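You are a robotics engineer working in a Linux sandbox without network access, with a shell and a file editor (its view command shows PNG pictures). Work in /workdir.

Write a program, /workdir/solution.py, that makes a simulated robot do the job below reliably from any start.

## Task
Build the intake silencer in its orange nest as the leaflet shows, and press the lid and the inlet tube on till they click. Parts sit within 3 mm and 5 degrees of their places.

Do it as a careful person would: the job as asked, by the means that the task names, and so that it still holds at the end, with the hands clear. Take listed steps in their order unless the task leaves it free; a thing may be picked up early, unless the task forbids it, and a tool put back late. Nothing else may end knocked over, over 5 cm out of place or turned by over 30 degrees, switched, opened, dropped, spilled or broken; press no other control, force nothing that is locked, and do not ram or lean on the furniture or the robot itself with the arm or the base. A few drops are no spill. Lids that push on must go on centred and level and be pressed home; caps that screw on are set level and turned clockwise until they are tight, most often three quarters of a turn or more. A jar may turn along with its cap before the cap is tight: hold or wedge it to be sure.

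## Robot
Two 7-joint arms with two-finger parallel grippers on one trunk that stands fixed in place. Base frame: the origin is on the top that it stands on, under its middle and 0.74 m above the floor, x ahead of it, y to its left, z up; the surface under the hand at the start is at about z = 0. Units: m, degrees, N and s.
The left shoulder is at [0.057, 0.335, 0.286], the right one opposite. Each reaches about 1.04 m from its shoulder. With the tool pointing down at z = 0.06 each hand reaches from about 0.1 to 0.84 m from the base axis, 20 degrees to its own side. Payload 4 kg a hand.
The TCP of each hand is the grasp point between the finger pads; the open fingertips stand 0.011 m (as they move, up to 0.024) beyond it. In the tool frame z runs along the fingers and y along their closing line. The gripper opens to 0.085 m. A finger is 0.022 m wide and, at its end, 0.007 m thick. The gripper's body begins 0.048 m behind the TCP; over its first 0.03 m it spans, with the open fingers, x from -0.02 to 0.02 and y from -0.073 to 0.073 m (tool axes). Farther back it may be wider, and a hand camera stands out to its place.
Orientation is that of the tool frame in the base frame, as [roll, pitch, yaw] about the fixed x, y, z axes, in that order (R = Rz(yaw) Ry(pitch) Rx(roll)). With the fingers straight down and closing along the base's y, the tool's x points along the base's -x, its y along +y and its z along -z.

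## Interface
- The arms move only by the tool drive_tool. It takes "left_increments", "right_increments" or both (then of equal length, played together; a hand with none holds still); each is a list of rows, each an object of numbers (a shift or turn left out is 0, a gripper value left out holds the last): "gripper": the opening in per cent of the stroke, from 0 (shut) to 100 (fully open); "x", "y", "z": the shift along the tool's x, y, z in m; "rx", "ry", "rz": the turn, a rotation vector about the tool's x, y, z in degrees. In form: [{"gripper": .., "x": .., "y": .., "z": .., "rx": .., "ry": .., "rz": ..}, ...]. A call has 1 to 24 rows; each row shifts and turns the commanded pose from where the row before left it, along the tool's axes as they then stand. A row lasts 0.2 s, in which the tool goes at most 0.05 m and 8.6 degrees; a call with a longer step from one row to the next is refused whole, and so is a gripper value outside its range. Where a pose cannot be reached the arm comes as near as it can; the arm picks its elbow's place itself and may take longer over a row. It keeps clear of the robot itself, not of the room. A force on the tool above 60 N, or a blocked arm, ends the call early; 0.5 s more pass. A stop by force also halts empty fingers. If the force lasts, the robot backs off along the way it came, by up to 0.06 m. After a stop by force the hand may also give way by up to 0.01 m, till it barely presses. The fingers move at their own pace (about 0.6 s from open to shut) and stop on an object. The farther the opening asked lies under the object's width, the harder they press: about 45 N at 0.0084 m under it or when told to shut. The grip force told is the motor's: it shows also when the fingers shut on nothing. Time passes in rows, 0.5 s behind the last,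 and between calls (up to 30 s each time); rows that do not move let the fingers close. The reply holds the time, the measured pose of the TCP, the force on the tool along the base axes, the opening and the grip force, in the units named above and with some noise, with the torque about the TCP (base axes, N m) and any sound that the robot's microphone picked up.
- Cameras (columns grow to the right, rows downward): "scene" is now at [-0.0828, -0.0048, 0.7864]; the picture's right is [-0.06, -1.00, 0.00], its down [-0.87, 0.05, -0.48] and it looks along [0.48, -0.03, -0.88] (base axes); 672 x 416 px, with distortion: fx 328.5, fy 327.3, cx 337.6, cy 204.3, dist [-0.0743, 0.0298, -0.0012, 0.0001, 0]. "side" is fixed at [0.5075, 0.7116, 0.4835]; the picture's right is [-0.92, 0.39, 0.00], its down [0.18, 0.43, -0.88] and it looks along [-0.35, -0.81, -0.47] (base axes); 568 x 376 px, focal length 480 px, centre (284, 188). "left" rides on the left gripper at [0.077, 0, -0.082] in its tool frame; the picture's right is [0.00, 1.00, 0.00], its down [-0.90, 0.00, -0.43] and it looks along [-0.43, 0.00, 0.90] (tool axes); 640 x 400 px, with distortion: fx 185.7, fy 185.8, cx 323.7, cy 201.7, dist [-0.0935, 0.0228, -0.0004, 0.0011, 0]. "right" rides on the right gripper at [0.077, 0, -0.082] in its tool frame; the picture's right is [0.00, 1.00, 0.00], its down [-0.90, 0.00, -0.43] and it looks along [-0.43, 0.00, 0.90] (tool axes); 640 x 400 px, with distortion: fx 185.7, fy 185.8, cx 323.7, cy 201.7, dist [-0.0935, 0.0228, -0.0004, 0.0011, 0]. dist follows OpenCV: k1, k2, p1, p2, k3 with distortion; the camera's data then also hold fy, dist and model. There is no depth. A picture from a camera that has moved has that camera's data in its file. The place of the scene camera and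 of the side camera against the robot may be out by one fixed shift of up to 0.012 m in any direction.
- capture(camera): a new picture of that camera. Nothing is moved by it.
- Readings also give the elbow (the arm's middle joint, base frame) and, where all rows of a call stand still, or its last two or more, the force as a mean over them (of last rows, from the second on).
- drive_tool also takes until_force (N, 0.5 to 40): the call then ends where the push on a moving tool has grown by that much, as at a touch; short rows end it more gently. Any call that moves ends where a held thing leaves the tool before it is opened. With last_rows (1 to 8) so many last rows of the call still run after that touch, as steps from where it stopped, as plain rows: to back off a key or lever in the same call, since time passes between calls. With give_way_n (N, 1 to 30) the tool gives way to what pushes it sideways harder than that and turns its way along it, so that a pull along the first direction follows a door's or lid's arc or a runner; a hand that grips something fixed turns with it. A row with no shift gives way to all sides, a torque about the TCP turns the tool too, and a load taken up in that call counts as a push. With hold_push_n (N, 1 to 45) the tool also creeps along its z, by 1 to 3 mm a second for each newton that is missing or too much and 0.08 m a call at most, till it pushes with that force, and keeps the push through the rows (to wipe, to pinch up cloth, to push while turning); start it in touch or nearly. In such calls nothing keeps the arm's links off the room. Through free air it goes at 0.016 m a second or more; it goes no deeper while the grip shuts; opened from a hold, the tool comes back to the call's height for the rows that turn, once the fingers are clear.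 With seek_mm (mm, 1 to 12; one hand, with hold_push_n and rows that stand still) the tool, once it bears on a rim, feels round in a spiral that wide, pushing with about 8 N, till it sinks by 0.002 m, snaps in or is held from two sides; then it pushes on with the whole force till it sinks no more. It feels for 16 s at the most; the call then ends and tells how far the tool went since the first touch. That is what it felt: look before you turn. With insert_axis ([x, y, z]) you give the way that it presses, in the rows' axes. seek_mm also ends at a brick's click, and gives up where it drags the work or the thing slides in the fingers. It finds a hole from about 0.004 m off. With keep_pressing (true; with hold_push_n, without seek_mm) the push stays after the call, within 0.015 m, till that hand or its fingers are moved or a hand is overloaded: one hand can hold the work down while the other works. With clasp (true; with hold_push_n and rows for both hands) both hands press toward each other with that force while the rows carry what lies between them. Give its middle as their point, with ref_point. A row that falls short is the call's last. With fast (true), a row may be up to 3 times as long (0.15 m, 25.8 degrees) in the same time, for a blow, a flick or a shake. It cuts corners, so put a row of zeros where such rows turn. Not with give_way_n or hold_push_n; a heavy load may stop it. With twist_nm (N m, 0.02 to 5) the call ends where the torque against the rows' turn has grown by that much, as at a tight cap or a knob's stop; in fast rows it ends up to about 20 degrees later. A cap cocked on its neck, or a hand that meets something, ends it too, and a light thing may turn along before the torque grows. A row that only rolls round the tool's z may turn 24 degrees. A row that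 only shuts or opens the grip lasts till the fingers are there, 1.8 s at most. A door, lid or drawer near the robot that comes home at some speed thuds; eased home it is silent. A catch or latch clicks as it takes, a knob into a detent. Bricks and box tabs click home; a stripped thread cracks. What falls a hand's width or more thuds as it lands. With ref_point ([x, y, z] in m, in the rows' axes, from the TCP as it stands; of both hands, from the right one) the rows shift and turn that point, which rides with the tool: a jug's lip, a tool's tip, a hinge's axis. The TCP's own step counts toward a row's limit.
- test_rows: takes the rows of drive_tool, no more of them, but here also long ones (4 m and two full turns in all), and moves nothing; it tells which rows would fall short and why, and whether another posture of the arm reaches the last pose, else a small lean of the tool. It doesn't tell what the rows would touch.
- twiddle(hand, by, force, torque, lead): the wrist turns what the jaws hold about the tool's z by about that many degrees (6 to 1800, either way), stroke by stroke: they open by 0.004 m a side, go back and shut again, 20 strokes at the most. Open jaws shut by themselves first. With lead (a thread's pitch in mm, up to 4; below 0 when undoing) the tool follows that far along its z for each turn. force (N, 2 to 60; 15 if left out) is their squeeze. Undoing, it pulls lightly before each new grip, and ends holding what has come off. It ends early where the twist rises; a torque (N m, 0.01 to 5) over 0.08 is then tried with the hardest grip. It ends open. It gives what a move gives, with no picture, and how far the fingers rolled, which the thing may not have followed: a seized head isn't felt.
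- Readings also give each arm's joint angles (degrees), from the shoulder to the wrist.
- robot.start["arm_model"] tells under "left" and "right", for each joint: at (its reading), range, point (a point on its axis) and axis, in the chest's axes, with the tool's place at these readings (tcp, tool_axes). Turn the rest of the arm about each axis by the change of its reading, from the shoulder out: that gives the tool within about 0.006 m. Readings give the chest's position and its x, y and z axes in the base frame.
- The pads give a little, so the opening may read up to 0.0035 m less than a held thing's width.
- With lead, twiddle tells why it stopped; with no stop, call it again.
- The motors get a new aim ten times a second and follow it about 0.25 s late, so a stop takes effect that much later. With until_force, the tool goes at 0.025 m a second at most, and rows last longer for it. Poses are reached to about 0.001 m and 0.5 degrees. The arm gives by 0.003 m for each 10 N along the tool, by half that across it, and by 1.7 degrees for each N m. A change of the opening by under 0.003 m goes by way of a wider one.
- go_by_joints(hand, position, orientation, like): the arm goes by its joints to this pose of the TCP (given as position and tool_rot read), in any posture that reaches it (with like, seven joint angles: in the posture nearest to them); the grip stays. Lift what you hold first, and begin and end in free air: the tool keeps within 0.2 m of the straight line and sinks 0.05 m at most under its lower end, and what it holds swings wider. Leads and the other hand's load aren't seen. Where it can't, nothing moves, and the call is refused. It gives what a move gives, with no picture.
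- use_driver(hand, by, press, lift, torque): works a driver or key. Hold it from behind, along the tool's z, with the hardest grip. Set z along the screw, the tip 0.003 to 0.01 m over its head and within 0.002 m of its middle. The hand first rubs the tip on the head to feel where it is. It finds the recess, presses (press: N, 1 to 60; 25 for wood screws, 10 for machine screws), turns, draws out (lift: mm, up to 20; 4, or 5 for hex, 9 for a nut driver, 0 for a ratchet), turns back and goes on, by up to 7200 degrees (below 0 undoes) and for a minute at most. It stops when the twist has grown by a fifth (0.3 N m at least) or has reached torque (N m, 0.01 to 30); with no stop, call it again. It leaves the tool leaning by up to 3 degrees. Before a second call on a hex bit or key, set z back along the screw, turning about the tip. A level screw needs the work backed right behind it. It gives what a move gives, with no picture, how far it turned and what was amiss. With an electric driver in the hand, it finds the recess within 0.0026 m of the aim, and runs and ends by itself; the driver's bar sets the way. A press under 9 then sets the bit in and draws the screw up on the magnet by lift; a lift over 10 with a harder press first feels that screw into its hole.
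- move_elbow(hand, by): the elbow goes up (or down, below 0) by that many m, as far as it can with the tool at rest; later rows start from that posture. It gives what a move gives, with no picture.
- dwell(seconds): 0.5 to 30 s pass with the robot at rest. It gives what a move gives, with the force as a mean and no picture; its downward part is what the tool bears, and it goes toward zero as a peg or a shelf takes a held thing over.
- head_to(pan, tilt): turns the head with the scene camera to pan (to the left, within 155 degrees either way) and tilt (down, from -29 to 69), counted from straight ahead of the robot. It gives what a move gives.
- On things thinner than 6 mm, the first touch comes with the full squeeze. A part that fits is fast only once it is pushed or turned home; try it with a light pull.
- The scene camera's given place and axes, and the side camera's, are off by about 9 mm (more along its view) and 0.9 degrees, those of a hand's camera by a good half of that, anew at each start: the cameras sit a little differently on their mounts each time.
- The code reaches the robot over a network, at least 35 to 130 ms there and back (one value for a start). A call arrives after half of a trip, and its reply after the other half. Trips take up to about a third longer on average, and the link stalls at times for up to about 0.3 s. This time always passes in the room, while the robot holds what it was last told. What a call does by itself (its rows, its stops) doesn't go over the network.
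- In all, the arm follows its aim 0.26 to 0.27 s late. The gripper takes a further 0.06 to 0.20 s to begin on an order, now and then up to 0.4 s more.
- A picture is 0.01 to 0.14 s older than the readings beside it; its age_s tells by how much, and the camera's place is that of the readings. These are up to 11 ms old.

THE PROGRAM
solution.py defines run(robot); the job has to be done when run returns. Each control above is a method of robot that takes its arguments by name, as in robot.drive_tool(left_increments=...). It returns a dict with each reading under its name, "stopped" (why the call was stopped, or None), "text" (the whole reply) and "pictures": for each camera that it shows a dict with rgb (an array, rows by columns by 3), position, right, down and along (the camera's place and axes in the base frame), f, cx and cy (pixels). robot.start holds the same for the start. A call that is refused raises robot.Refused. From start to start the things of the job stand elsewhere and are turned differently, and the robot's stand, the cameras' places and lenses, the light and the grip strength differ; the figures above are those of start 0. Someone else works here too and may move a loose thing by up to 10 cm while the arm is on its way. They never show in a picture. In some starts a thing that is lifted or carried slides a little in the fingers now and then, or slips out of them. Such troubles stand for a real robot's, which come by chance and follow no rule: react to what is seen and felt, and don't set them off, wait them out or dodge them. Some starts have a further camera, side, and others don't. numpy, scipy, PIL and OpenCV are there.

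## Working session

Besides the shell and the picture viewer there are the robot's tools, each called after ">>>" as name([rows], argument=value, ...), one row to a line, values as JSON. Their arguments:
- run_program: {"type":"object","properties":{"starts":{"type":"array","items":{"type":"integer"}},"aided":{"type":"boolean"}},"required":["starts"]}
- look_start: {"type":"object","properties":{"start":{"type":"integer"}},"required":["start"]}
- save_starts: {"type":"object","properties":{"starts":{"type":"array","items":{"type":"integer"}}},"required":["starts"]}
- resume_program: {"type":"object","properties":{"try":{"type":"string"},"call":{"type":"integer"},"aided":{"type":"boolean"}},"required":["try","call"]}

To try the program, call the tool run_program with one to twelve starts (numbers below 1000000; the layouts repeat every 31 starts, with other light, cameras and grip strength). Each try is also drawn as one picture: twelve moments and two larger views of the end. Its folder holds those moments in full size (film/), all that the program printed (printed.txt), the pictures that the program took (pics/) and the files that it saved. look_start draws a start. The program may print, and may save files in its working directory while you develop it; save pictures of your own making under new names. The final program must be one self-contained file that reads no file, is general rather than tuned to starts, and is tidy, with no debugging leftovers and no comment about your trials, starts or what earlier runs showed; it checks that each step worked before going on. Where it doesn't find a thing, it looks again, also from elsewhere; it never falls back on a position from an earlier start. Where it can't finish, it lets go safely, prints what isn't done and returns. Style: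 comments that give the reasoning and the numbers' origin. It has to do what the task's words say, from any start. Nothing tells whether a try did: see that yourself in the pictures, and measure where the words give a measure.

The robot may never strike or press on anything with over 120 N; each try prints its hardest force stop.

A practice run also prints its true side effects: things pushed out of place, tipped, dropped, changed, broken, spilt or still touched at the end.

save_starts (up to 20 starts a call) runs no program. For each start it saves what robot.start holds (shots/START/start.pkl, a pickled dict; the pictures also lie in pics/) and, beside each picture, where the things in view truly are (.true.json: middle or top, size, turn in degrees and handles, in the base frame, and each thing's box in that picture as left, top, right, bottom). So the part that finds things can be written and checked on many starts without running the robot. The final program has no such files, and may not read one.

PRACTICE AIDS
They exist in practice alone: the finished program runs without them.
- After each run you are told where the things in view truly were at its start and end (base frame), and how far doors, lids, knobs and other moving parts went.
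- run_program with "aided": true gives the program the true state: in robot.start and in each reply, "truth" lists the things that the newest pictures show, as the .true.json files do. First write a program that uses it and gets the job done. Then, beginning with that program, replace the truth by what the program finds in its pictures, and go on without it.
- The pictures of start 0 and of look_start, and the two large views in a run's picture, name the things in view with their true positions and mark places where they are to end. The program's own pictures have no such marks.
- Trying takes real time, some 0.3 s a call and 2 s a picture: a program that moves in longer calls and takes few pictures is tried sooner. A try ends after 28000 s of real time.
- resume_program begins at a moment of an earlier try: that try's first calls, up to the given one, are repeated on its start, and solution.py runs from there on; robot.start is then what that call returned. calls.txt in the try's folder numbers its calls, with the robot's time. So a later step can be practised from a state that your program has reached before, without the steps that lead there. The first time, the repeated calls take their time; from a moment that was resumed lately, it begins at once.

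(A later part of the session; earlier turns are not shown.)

>>> run_program(starts=[310,311,312,313,314,315,316,317,318,319,320,321])

```text
start 310: the program ran to its end; ended at 275 s after 178 calls; force stops 0; side effects: none; picture: runs/028_start310/film.png
truly, at the start (base frame, m): silencer bowl middle [0.364, -0.022, 0.013], turned -117.0 degrees; slotted core middle [0.294, 0.129, 0.018], turned -9.0 degrees; pleated element middle [0.306, 0.197, 0.016], turned 39.0 degrees; silencer lid middle [0.238, -0.16, 0.019], turned 31.0 degrees; inlet tube middle [0.137, -0.178, 0.023], turned 178.0 degrees; leaflet middle [0.547, 0.138, 0.133], turned -86.0 degrees; white peg board middle [0.32, -0.14, 0.009], turned -90.0 degrees
truly, at the end (base frame, m): silencer bowl middle [0.27, 0.05, 0.023], turned -104.0 degrees; slotted core middle [0.27, 0.05, 0.032], turned 6.0 degrees; pleated element middle [0.271, 0.05, 0.03], turned 54.0 degrees; silencer lid middle [0.27, 0.05, 0.047], turned 47.0 degrees; inlet tube middle [0.27, 0.05, 0.078], turned -154.0 degrees; leaflet middle [0.547, 0.138, 0.133], turned -86.0 degrees; white peg board middle [0.32, -0.14, 0.009], turned -90.0 degrees
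the bowl is seated
the core is seated
the element is seated
the lid is seated
the tube is seated
the silencer is built

start 311: the program ran to its end; ended at 242 s after 161 calls; force stops 0; side effects: none; picture: runs/028_start311/film.png
truly, at the start (base frame, m): silencer bowl middle [0.425, -0.054, 0.013], turned 88.0 degrees; slotted core middle [0.359, -0.024, 0.028], turned 21.0 degrees; pleated element middle [0.365, 0.174, 0.016], turned 66.0 degrees; silencer lid middle [0.233, -0.211, 0.019], turned 176.0 degrees; inlet tube middle [0.325, -0.074, 0.023], turned 152.0 degrees; white peg board middle [0.37, -0.19, 0.009], turned -90.0 degrees; leaflet middle [0.613, -0.037, 0.133], turned -98.0 degrees
truly, at the end (base frame, m): silencer bowl middle [0.32, -0.001, 0.023], turned 98.0 degrees; slotted core middle [0.32, 0.0, 0.032], turned 30.0 degrees; pleated element middle [0.319, -0.001, 0.03], turned 76.0 degrees; silencer lid middle [0.32, -0.001, 0.047], turned 177.0 degrees; inlet tube middle [0.32, -0.001, 0.078], turned 166.0 degrees; white peg board middle [0.37, -0.19, 0.009], turned -90.0 degrees
the bowl is seated
the core is seated
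the element is seated
the lid is seated
the tube is seated
the silencer is built

start 312: the program ran to its end; ended at 460 s after 285 calls; force stops 0; side effects: none; picture: runs/028_start312/film.png
truly, at the start (base frame, m): silencer bowl middle [0.832, 0.107, 0.013], turned -77.0 degrees; slotted core middle [0.661, 0.003, 0.018], turned -25.0 degrees; pleated element middle [0.577, -0.072, 0.016], turned -74.0 degrees; silencer lid middle [0.718, -0.008, 0.019], turned 90.0 degrees; inlet tube middle [0.334, 0.091, 0.023], turned -149.0 degrees; leaflet middle [0.597, -0.274, 0.133], turned -177.0 degrees; white peg board middle [0.36, -0.02, 0.009], turned 180.0 degrees
truly, at the end (base frame, m): silencer bowl middle [0.55, 0.03, 0.023], turned -71.0 degrees; slotted core middle [0.55, 0.03, 0.032], turned -19.0 degrees; pleated element middle [0.549, 0.03, 0.03], turned -67.0 degrees; silencer lid middle [0.55, 0.03, 0.047], turned 61.0 degrees; inlet tube middle [0.55, 0.03, 0.078], turned -157.0 degrees; leaflet middle [0.597, -0.274, 0.133], turned -177.0 degrees; white peg board middle [0.36, -0.02, 0.009], turned 180.0 degrees
the bowl is seated
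the core is seated
the element is seated
trouble: stopped in row 15 (left hand): the held thing left the tool
trouble: stopped in row 24 (left hand): the held thing left the tool
trouble: stopped in row 8 (left hand): the held thing left the tool
the lid is seated
trouble: stopped in row 14 (right hand): the held thing left the tool
the tube is seated
the silencer is built

start 313: the program ran to its end; ended at 254 s after 163 calls; force stops 0; side effects: none; picture: runs/028_start313/film.png
truly, at the start (base frame, m): silencer bowl middle [0.351, 0.165, 0.013], turned -41.0 degrees; slotted core middle [0.184, 0.043, 0.018], turned 81.0 degrees; pleated element middle [0.094, 0.053, 0.016], turned 62.0 degrees; silencer lid middle [0.247, 0.144, 0.019], turned -93.0 degrees; inlet tube middle [0.22, -0.105, 0.023], turned 142.0 degrees; leaflet middle [0.525, -0.105, 0.133], turned -92.0 degrees; white peg board middle [0.32, -0.19, 0.009], turned -90.0 degrees; blue elements bin middle [0.58, 0.62, 0.045], turned -88.0 degrees
truly, at the end (base frame, m): silencer bowl middle [0.27, -0.001, 0.023], turned -34.0 degrees; slotted core middle [0.269, 0.0, 0.032], turned 88.0 degrees; pleated element middle [0.27, -0.001, 0.03], turned -50.0 degrees; silencer lid middle [0.27, -0.001, 0.047], turned -108.0 degrees; inlet tube middle [0.27, -0.001, 0.078], turned 128.0 degrees; white peg board middle [0.32, -0.19, 0.009], turned -90.0 degrees; leaflet middle [0.525, -0.105, 0.133], turned -92.0 degrees
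the bowl is seated
the core is seated
the element is seated
the lid is seated
the tube is seated
the silencer is built

start 314: the program ran to its end; ended at 465 s after 292 calls; force stops 0; side effects: none; picture: runs/028_start314/film.png
truly, at the start (base frame, m): silencer bowl middle [0.364, 0.294, 0.013], turned -178.0 degrees; slotted core middle [0.118, -0.085, 0.018], turned -40.0 degrees; pleated element middle [0.361, 0.178, 0.016], turned -75.0 degrees; silencer lid middle [0.415, -0.086, 0.019], turned -63.0 degrees; inlet tube middle [0.205, -0.094, 0.023], turned -107.0 degrees; leaflet middle [0.577, 0.067, 0.133], turned -88.0 degrees; white peg board middle [0.32, -0.14, 0.009], turned -90.0 degrees
truly, at the end (base frame, m): silencer bowl middle [0.27, 0.049, 0.023], turned -120.0 degrees; slotted core middle [0.27, 0.049, 0.032], turned -30.0 degrees; pleated element middle [0.271, 0.05, 0.03], turned -67.0 degrees; silencer lid middle [0.27, 0.049, 0.047], turned -60.0 degrees; inlet tube middle [0.27, 0.049, 0.078], turned -107.0 degrees; white peg board middle [0.32, -0.14, 0.009], turned -90.0 degrees
trouble: the bowl stopped short of its seat
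trouble: the bowl is not seen in its seat
trouble: the bowl stopped short of its seat
trouble: no way to carry the bowl
the bowl is seated
the core is seated
the element is seated
the lid is seated
the tube is seated
the silencer is built

start 315: the program ran to its end; ended at 248 s after 163 calls; force stops 0; side effects: none; picture: runs/028_start315/film.png
truly, at the start (base frame, m): silencer bowl middle [0.219, 0.356, 0.013], turned -160.0 degrees; slotted core middle [0.458, -0.144, 0.018], turned -56.0 degrees; pleated element middle [0.329, 0.26, 0.016], turned 85.0 degrees; silencer lid middle [0.193, -0.041, 0.019], turned 30.0 degrees; inlet tube middle [0.227, 0.041, 0.023], turned 10.0 degrees; leaflet middle [0.6, 0.019, 0.133], turned -85.0 degrees; white peg board middle [0.37, -0.09, 0.009], turned -90.0 degrees; blue elements bin middle [0.63, 0.72, 0.045], turned -88.0 degrees
truly, at the end (base frame, m): silencer bowl middle [0.321, 0.1, 0.023], turned -152.0 degrees; slotted core middle [0.321, 0.101, 0.032], turned -48.0 degrees; pleated element middle [0.321, 0.1, 0.03], turned 78.0 degrees; silencer lid middle [0.321, 0.1, 0.047], turned 29.0 degrees; inlet tube middle [0.321, 0.1, 0.078], turned 11.0 degrees; white peg board middle [0.37, -0.09, 0.009], turned -90.0 degrees
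the bowl is seated
the core is seated
the element is seated
the lid is seated
the tube is seated
the silencer is built

start 316: the program ran to its end; ended at 244 s after 160 calls; force stops 0; side effects: none; picture: runs/028_start316/film.png
truly, at the start (base frame, m): silencer bowl middle [0.19, 0.173, 0.013], turned 114.0 degrees; slotted core middle [0.144, 0.018, 0.018], turned -48.0 degrees; pleated element middle [0.251, 0.301, 0.016], turned -65.0 degrees; silencer lid middle [0.378, 0.149, 0.019], turned -163.0 degrees; inlet tube middle [0.127, -0.05, 0.023], turned -79.0 degrees; leaflet middle [0.597, 0.069, 0.133], turned -88.0 degrees; white peg board middle [0.32, -0.14, 0.009], turned -90.0 degrees; blue elements bin middle [0.58, 0.67, 0.045], turned -88.0 degrees
truly, at the end (base frame, m): silencer bowl middle [0.27, 0.05, 0.023], turned 122.0 degrees; slotted core middle [0.27, 0.049, 0.032], turned -39.0 degrees; pleated element middle [0.27, 0.05, 0.03], turned -56.0 degrees; silencer lid middle [0.27, 0.05, 0.047], turned -164.0 degrees; inlet tube middle [0.27, 0.05, 0.078], turned -155.0 degrees; white peg board middle [0.32, -0.14, 0.009], turned -90.0 degrees
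the bowl is seated
the core is seated
the element is seated
the lid is seated
the tube is seated
the silencer is built

start 317: the program ran to its end; ended at 362 s after 252 calls; force stops 0; side effects: none; picture: runs/028_start317/film.png
truly, at the start (base frame, m): silencer bowl middle [0.589, -0.083, 0.013], turned -18.0 degrees; slotted core middle [0.728, -0.038, 0.018], turned -12.0 degrees; pleated element middle [0.807, -0.011, 0.016], turned 106.0 degrees; silencer lid middle [0.746, -0.108, 0.019], turned 151.0 degrees; inlet tube middle [0.602, 0.094, 0.023], turned -56.0 degrees; white peg board middle [0.46, -0.02, 0.009], turned 180.0 degrees; leaflet middle [0.762, -0.275, 0.133], turned 175.0 degrees
truly, at the end (base frame, m): silencer bowl middle [0.65, 0.03, 0.023], turned -8.0 degrees; slotted core middle [0.65, 0.03, 0.032], turned -9.0 degrees; pleated element middle [0.651, 0.03, 0.03], turned 23.0 degrees; silencer lid middle [0.65, 0.03, 0.047], turned 166.0 degrees; inlet tube middle [0.65, 0.03, 0.078], turned -57.0 degrees; white peg board middle [0.46, -0.02, 0.009], turned 180.0 degrees
the bowl is seated
the core is seated
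trouble: stopped in row 6 (right hand): the held thing left the tool
trouble: the fingers did not close on the element
trouble: stopped in row 8 (left hand): the held thing left the tool
the element is seated
the lid is seated
the tube is seated
the silencer is built

start 318: the program ran to its end; ended at 264 s after 165 calls; force stops 0; side effects: none; picture: runs/028_start318/film.png
truly, at the start (base frame, m): silencer bowl middle [0.117, 0.048, 0.013], turned 118.0 degrees; slotted core middle [0.246, -0.089, 0.028], turned -35.0 degrees; pleated element middle [0.045, 0.139, 0.016], turned 21.0 degrees; silencer lid middle [0.226, 0.102, 0.019], turned 0.0 degrees; inlet tube middle [0.319, -0.074, 0.023], turned 116.0 degrees; leaflet middle [0.494, -0.124, 0.133], turned -94.0 degrees; white peg board middle [0.27, -0.24, 0.009], turned -90.0 degrees
truly, at the end (base frame, m): silencer bowl middle [0.22, -0.05, 0.023], turned 79.0 degrees; slotted core middle [0.22, -0.049, 0.032], turned -28.0 degrees; pleated element middle [0.22, -0.05, 0.03], turned 13.0 degrees; silencer lid middle [0.22, -0.05, 0.047], turned 0.0 degrees; inlet tube middle [0.22, -0.05, 0.078], turned 127.0 degrees; white peg board middle [0.27, -0.24, 0.009], turned -90.0 degrees; leaflet middle [0.494, -0.124, 0.133], turned -94.0 degrees; blue elements bin middle [0.53, 0.57, 0.045], turned -88.0 degrees
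the bowl is seated
the core is seated
the element is seated
the lid is seated
the tube is seated
the silencer is built

start 319: the program ran to its end; ended at 280 s after 181 calls; force stops 0; side effects: none; picture: runs/028_start319/film.png
truly, at the start (base frame, m): silencer bowl middle [0.259, 0.201, 0.013], turned -10.0 degrees; slotted core middle [0.196, 0.145, 0.018], turned -52.0 degrees; pleated element middle [0.367, 0.195, 0.016], turned 130.0 degrees; silencer lid middle [0.201, -0.156, 0.019], turned -103.0 degrees; inlet tube middle [0.492, -0.135, 0.023], turned 114.0 degrees; white peg board middle [0.37, -0.14, 0.009], turned -90.0 degrees; leaflet middle [0.636, -0.036, 0.133], turned -96.0 degrees; blue elements bin middle [0.63, 0.67, 0.045], turned -88.0 degrees
truly, at the end (base frame, m): silencer bowl middle [0.32, 0.05, 0.023], turned -2.0 degrees; pleated element middle [0.32, 0.049, 0.03], turned 138.0 degrees; silencer lid middle [0.32, 0.05, 0.047], turned -88.0 degrees; inlet tube middle [0.32, 0.05, 0.078], turned 69.0 degrees; white peg board middle [0.37, -0.14, 0.009], turned -90.0 degrees
the bowl is seated
the core is seated
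the element is seated
the lid is seated
the tube is seated
the silencer is built

start 320: the program ran to its end; ended at 234 s after 159 calls; force stops 0; side effects: none; picture: runs/028_start320/film.png
truly, at the start (base frame, m): silencer bowl middle [0.42, -0.007, 0.013], turned -29.0 degrees; slotted core middle [0.162, -0.14, 0.018], turned -14.0 degrees; pleated element middle [0.204, -0.034, 0.016], turned -14.0 degrees; silencer lid middle [0.287, -0.234, 0.019], turned 81.0 degrees; inlet tube middle [0.409, -0.178, 0.023], turned -11.0 degrees; leaflet middle [0.594, -0.195, 0.133], turned -96.0 degrees; white peg board middle [0.37, -0.29, 0.009], turned -90.0 degrees
truly, at the end (base frame, m): silencer bowl middle [0.32, -0.1, 0.023], turned -25.0 degrees; pleated element middle [0.321, -0.1, 0.03], turned -11.0 degrees; silencer lid middle [0.32, -0.1, 0.047], turned 80.0 degrees; inlet tube middle [0.32, -0.1, 0.078], turned -12.0 degrees; white peg board middle [0.37, -0.29, 0.009], turned -90.0 degrees; leaflet middle [0.594, -0.195, 0.133], turned -96.0 degrees; blue elements bin middle [0.63, 0.52, 0.045], turned -88.0 degrees
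the bowl is seated
the core is seated
the element is seated
the lid is seated
the tube is seated
the silencer is built

start 321: the program ran to its end; ended at 240 s after 165 calls; force stops 0; side effects: none; picture: runs/028_start321/film.png
truly, at the start (base frame, m): silencer bowl middle [0.147, 0.047, 0.013], turned 59.0 degrees; slotted core middle [0.28, -0.001, 0.028], turned -104.0 degrees; pleated element middle [0.299, 0.17, 0.016], turned 86.0 degrees; silencer lid middle [0.187, -0.222, 0.019], turned -135.0 degrees; inlet tube middle [0.24, -0.065, 0.023], turned 110.0 degrees; leaflet middle [0.527, -0.061, 0.133], turned -75.0 degrees; white peg board middle [0.32, -0.14, 0.009], turned -90.0 degrees
truly, at the end (base frame, m): silencer bowl middle [0.271, 0.05, 0.023], turned 66.0 degrees; slotted core middle [0.271, 0.05, 0.032], turned -98.0 degrees; pleated element middle [0.27, 0.05, 0.03], turned 76.0 degrees; silencer lid middle [0.271, 0.05, 0.047], turned -60.0 degrees; inlet tube middle [0.271, 0.05, 0.078], turned 110.0 degrees; white peg board middle [0.32, -0.14, 0.009], turned -90.0 degrees; leaflet middle [0.527, -0.061, 0.133], turned -75.0 degrees
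the bowl is seated
the core is seated
the element is seated
the lid is seated
the tube is seated
the silencer is built
```

```bash
cd /workdir; ls runs/028_start319; ls runs/028_start319/pics | grep png | tr '\n' ' ' | cut -c1-1500; echo; head -5 runs/028_start314/calls.txt | cut -c1-250; sed -n 40,150p runs/028_start314/calls.txt | cut -c1-140
```

```text
calls.txt
film
film.png
pics
printed.txt
solution.py
000_left.png 000_right.png 000_scene.png 000_side.png 009_scene.png 013_right.png 016_right.png 020_right.png 025_right.png 031_left.png 035_left.png 038_left.png 043_left.png 047_scene.png 052_right.png 055_right.png 060_right.png 064_right.png 067_right.png 074_right.png 093_right.png 097_right.png 101_right.png 105_right.png 108_right.png 114_right.png 121_right.png 125_right.png 129_right.png 132_right.png 136_right.png 141_right.png 149_right.png 153_right.png 159_left.png 163_left.png 166_left.png 172_left.png 180_left.png 183_left.png 188_left.png 191_left.png 194_left.png 200_left.png 206_left.png 209_left.png 

1 0.8 s test_rows
2 6.2 s drive_tool
3 7.0 s drive_tool
4 7.1 s test_rows
5 12.6 s drive_tool
40 64.6 s test_rows
41 68.2 s drive_tool
42 68.3 s capture
43 71.5 s test_rows
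44 73.1 s drive_tool
45 73.2 s capture
46 76.1 s drive_tool
47 77.8 s drive_tool
48 77.9 s test_rows
49 82.5 s drive_tool
50 82.5 s capture
51 85.4 s drive_tool
52 86.8 s drive_tool
53 88.4 s drive_tool
54 89.8 s drive_tool
55 91.4 s drive_tool
56 92.8 s drive_tool
57 94.2 s drive_tool
58 95.6 s drive_tool
59 97.1 s drive_tool
60 98.5 s drive_tool
61 100.0 s drive_tool
62 101.4 s drive_tool
63 102.9 s drive_tool
64 104.7 s drive_tool
65 104.8 s capture
66 107.9 s drive_tool
67 109.2 s drive_tool
68 110.7 s drive_tool
69 112.1 s drive_tool
70 113.6 s drive_tool
71 115.0 s drive_tool
72 116.7 s drive_tool
73 118.1 s drive_tool
74 119.7 s drive_tool
75 121.0 s drive_tool
76 122.5 s drive_tool
77 123.9 s drive_tool
78 125.5 s drive_tool
79 127.3 s drive_tool
80 127.3 s test_rows
81 132.3 s drive_tool
82 134.8 s drive_tool
83 135.9 s drive_tool
84 137.5 s drive_tool
85 137.8 s test_rows
86 137.9 s test_rows
87 139.5 s drive_tool
88 139.5 s capture
89 139.7 s test_rows
90 142.5 s drive_tool
91 142.5 s capture
92 145.1 s test_rows
93 147.1 s drive_tool
94 147.1 s capture
95 150.0 s drive_tool
96 151.7 s drive_tool
97 151.8 s test_rows
98 156.4 s drive_tool
99 156.4 s capture
100 159.8 s drive_tool
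101 161.2 s drive_tool
102 162.6 s drive_tool
103 164.0 s drive_tool
104 165.9 s drive_tool
105 167.1 s drive_tool
106 168.7 s drive_tool
107 168.8 s test_rows
108 171.0 s drive_tool
109 171.0 s capture
110 171.2 s test_rows
111 174.8 s drive_tool
112 174.8 s capture
113 175.2 s test_rows
114 178.9 s drive_tool
115 179.0 s capture
116 181.8 s drive_tool
117 182.1 s test_rows
118 182.2 s test_rows
119 184.8 s drive_tool
120 184.8 s capture
121 185.0 s test_rows
122 188.6 s drive_tool
123 188.6 s capture
124 209.6 s test_rows
125 211.3 s drive_tool
126 211.3 s capture
127 214.2 s drive_tool
128 215.9 s drive_tool
129 216.0 s test_rows
130 219.0 s drive_tool
131 219.1 s capture
132 222.1 s drive_tool
133 223.4 s drive_tool
134 224.6 s drive_tool
135 226.0 s drive_tool
136 227.6 s drive_tool
137 229.0 s drive_tool
138 230.7 s drive_tool
139 232.0 s drive_tool
140 233.6 s drive_tool
141 234.9 s drive_tool
142 236.4 s drive_tool
143 237.8 s drive_tool
144 239.2 s drive_tool
145 241.0 s drive_tool
146 241.1 s capture
147 244.0 s drive_tool
148 245.3 s drive_tool
149 246.9 s drive_tool
150 248.2 s drive_tool
```

View /workdir/runs/028_start314/film.png

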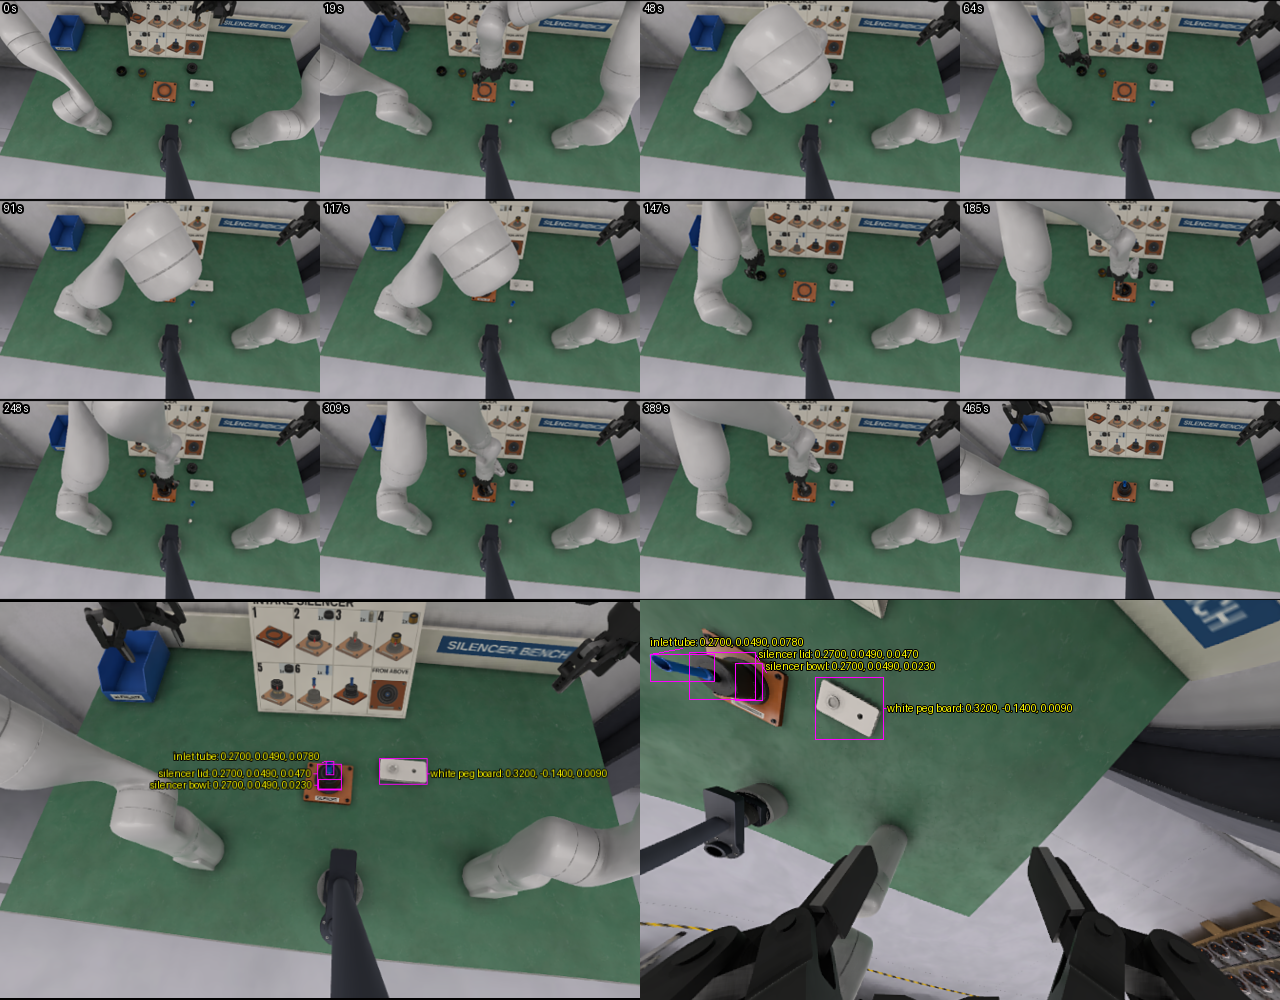

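```bash
cd /workdir; ls runs/028_start314/pics | grep png | tr '\n' ' '; echo;  ls runs/028_start320/pics | grep png | tr '\n' ' '; cat runs/028_start314/pics/$(ls runs/028_start314/pics | grep json | sed -n 20p); cat > /tmp/mont.py <<'E'
import cv2,glob,numpy as np
def mont(fs,out,cols=4):
    ims=[]
    for f in fs:
        im=cv2.imread(f)[60:380,160:480]; im=cv2.resize(im,(380,380),interpolation=cv2.INTER_CUBIC); im=(255*(im/255.)**0.7).astype(np.uint8)
        cv2.putText(im,f.split('/')[1][4:]+' '+f.split('/')[-1],(3,14),0,.5,(0,255,255),1); ims.append(im)
    ims+=[0*ims[0]]*(-len(ims)%cols)
    cv2.imwrite(out,np.vstack([np.hstack(ims[i:i+cols]) for i in range(0,len(ims),cols)]))
g=lambda s: sorted(f for f in glob.glob(f'runs/028_start{s}/pics/*.png') if 'left' in f or 'right' in f)
mont(g(314)[12:32],'/tmp/a.png',5)
mont(g(319)[-20:-18]+g(319)[-14:-12]+g(320)[-20:-18]+g(320)[-14:-12],'/tmp/b.png')
E
python3 /tmp/mont.py
```

```text
000_left.png 000_right.png 000_scene.png 000_side.png 009_scene.png 013_right.png 016_right.png 020_right.png 025_right.png 031_left.png 035_left.png 040_left.png 044_left.png 049_left.png 052_left.png 056_left.png 062_left.png 081_left.png 109_left.png 112_left.png 116_left.png 122_left.png 133_left.png 137_left.png 140_left.png 146_left.png 149_left.png 153_left.png 158_left.png 175_left.png 198_left.png 201_left.png 205_left.png 210_left.png 217_left.png 220_left.png 223_left.png 229_left.png 232_left.png 235_left.png 240_left.png 247_left.png 250_left.png 254_left.png 257_left.png 260_left.png 266_left.png 273_left.png 277_left.png 281_left.png 284_left.png 287_left.png 292_left.png 300_left.png 303_left.png 307_left.png 311_left.png 314_left.png 319_left.png 326_left.png 330_left.png 
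000_left.png 000_right.png 000_scene.png 000_side.png 009_scene.png 012_right.png 016_right.png 019_right.png 024_right.png 030_left.png 034_left.png 037_left.png 042_left.png 047_left.png 050_left.png 054_left.png 060_left.png 067_left.png 071_left.png 075_left.png 079_left.png 082_left.png 088_left.png 095_left.png 099_left.png 103_left.png 107_left.png 110_left.png 116_left.png 124_left.png 128_left.png 132_left.png 135_left.png 139_left.png 144_left.png 153_left.png 156_left.png 161_left.png 164_left.png 167_left.png 173_left.png 180_left.png 183_left.png {"position": [0.3579, 0.3795, 0.1392], "right": [0.966, -0.2586, 0.0039], "down": [-0.1987, -0.7324, 0.6512], "along": [-0.1654, -0.6298, -0.7589], "f": 185.7, "cx": 323.7, "cy": 201.7, "fy": 185.8, "dist": [-0.0935, 0.0228, -0.0004, 0.0011, 0], "model": "radial", "age_s": 0.023}
```

View /tmp/a.png

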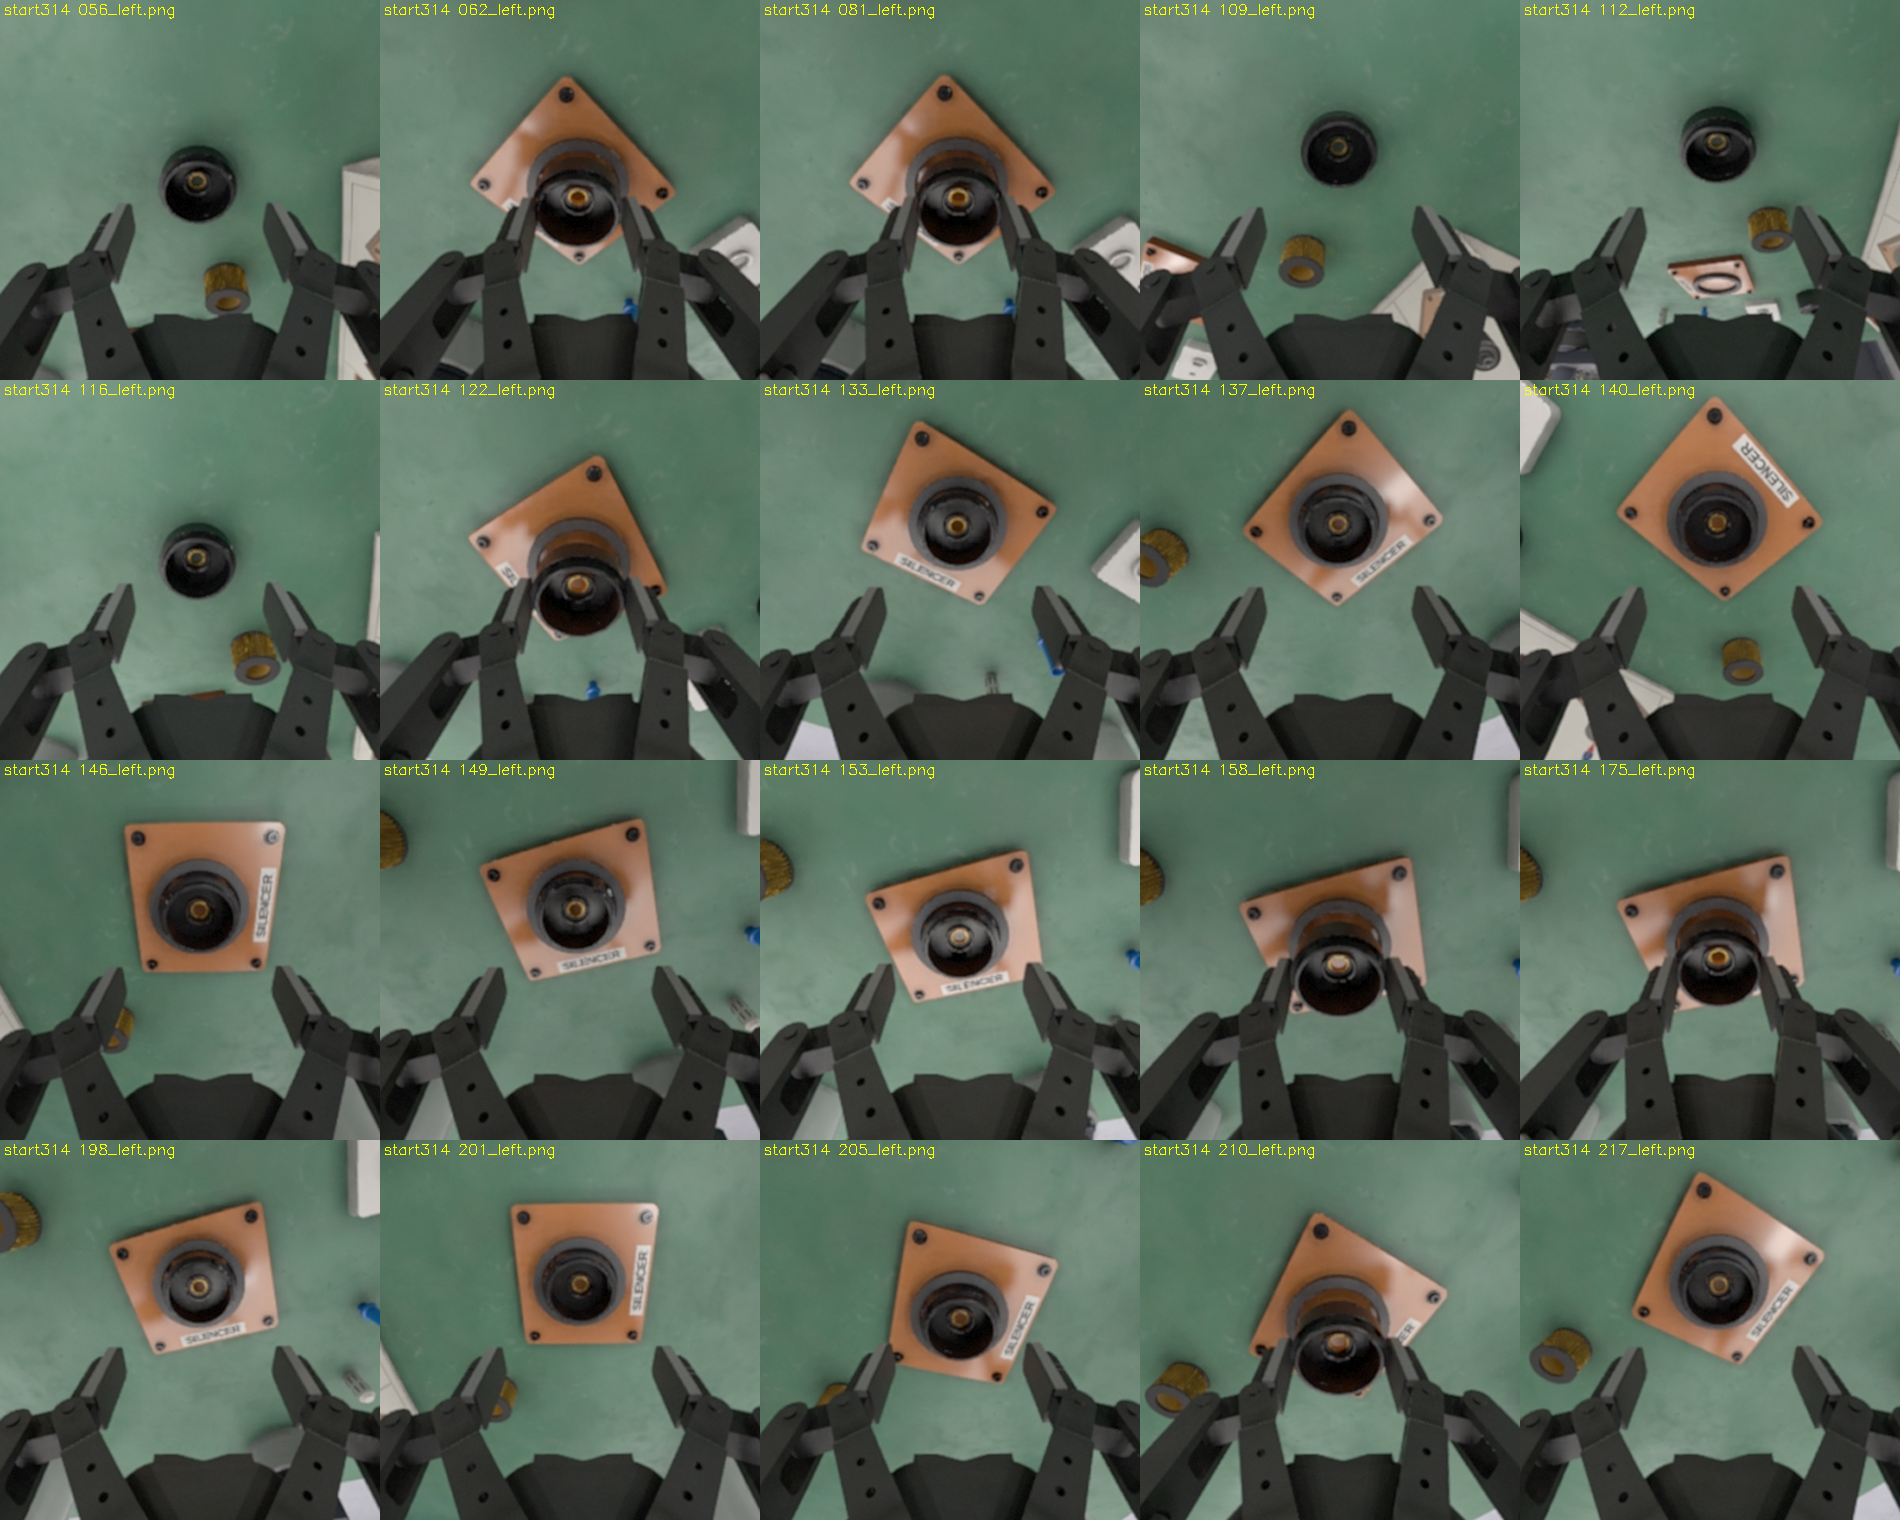

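View /tmp/b.png

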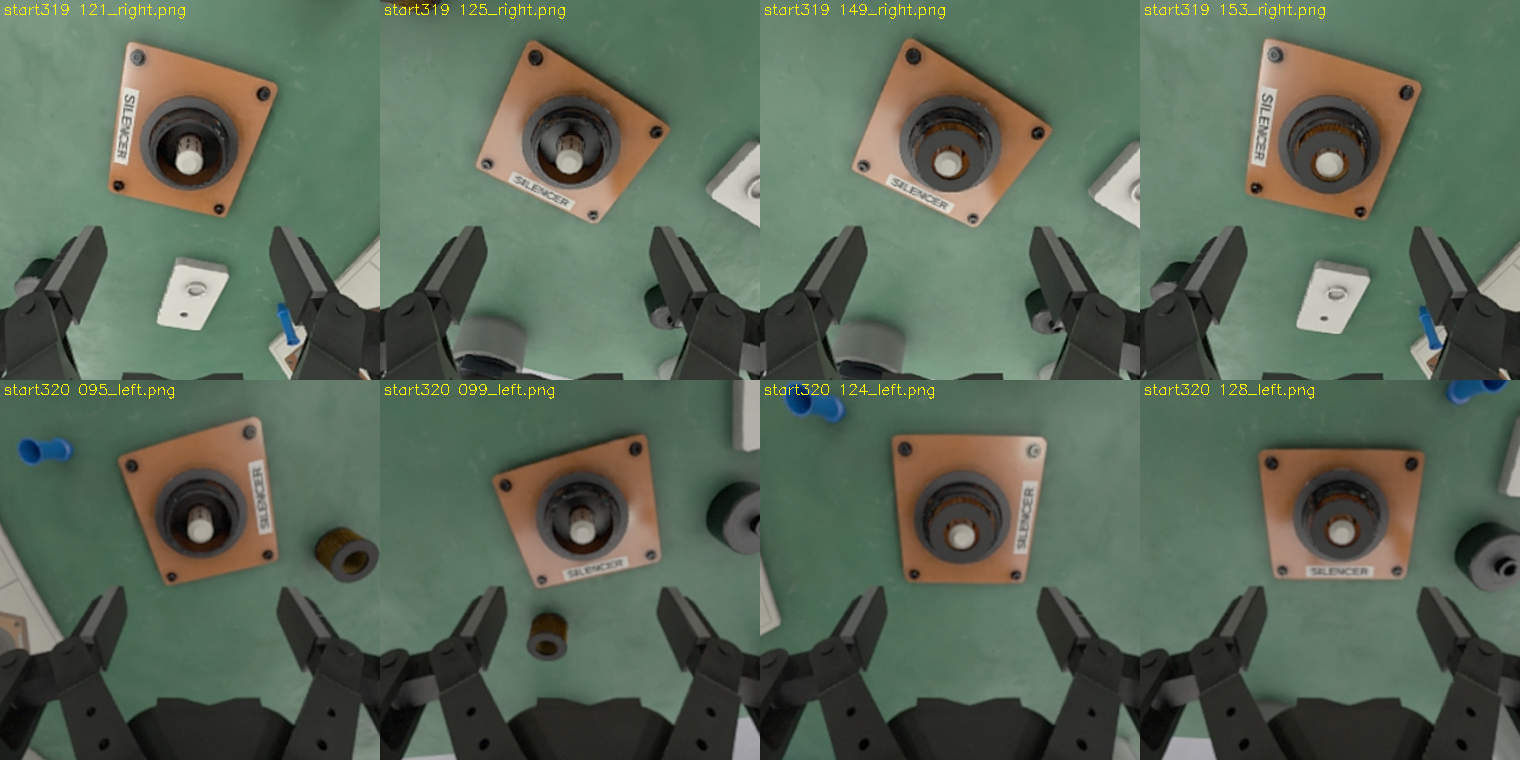

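```bash
cd /workdir; md5sum solution.py dev/solution_final.py; wc -l solution.py; ls; ls dev src
```

```text
fd5dfd626ed29fd57bdf25e7bfd0e3e5  solution.py
fd5dfd626ed29fd57bdf25e7bfd0e3e5  dev/solution_final.py
1825 solution.py
dev
pics
runs
shots
solution.py
src
start0
dev:
base.py
bench.pkl
bench2_0.pkl
bench2_1.pkl
build.sh
cal0.py
cal1.py
cal5.pkl
cases
cases.py
col.py
corehooks.py
data.py
drophooks.py
ed.py
final.md5
geo.py
hooks.py
inv.py
kin.py
lib.py
mock.py
mockall.sh
prof.py
ringfit.py
rz.py
sheet.py
solution_020.py
solution_final.py
src_v1
src_v2
src_v3
src_v4
src_v5
src_v6
t_bench.py
t_close.py
t_grip.py
t_head.py
t_hov.py
t_odd.py
t_score.py
testhooks.py
truthhooks.py

src:
a_geometry.py
b_view.py
c_bench.py
d_parts.py
e_world.py
f_arm.py
g_job.py
```

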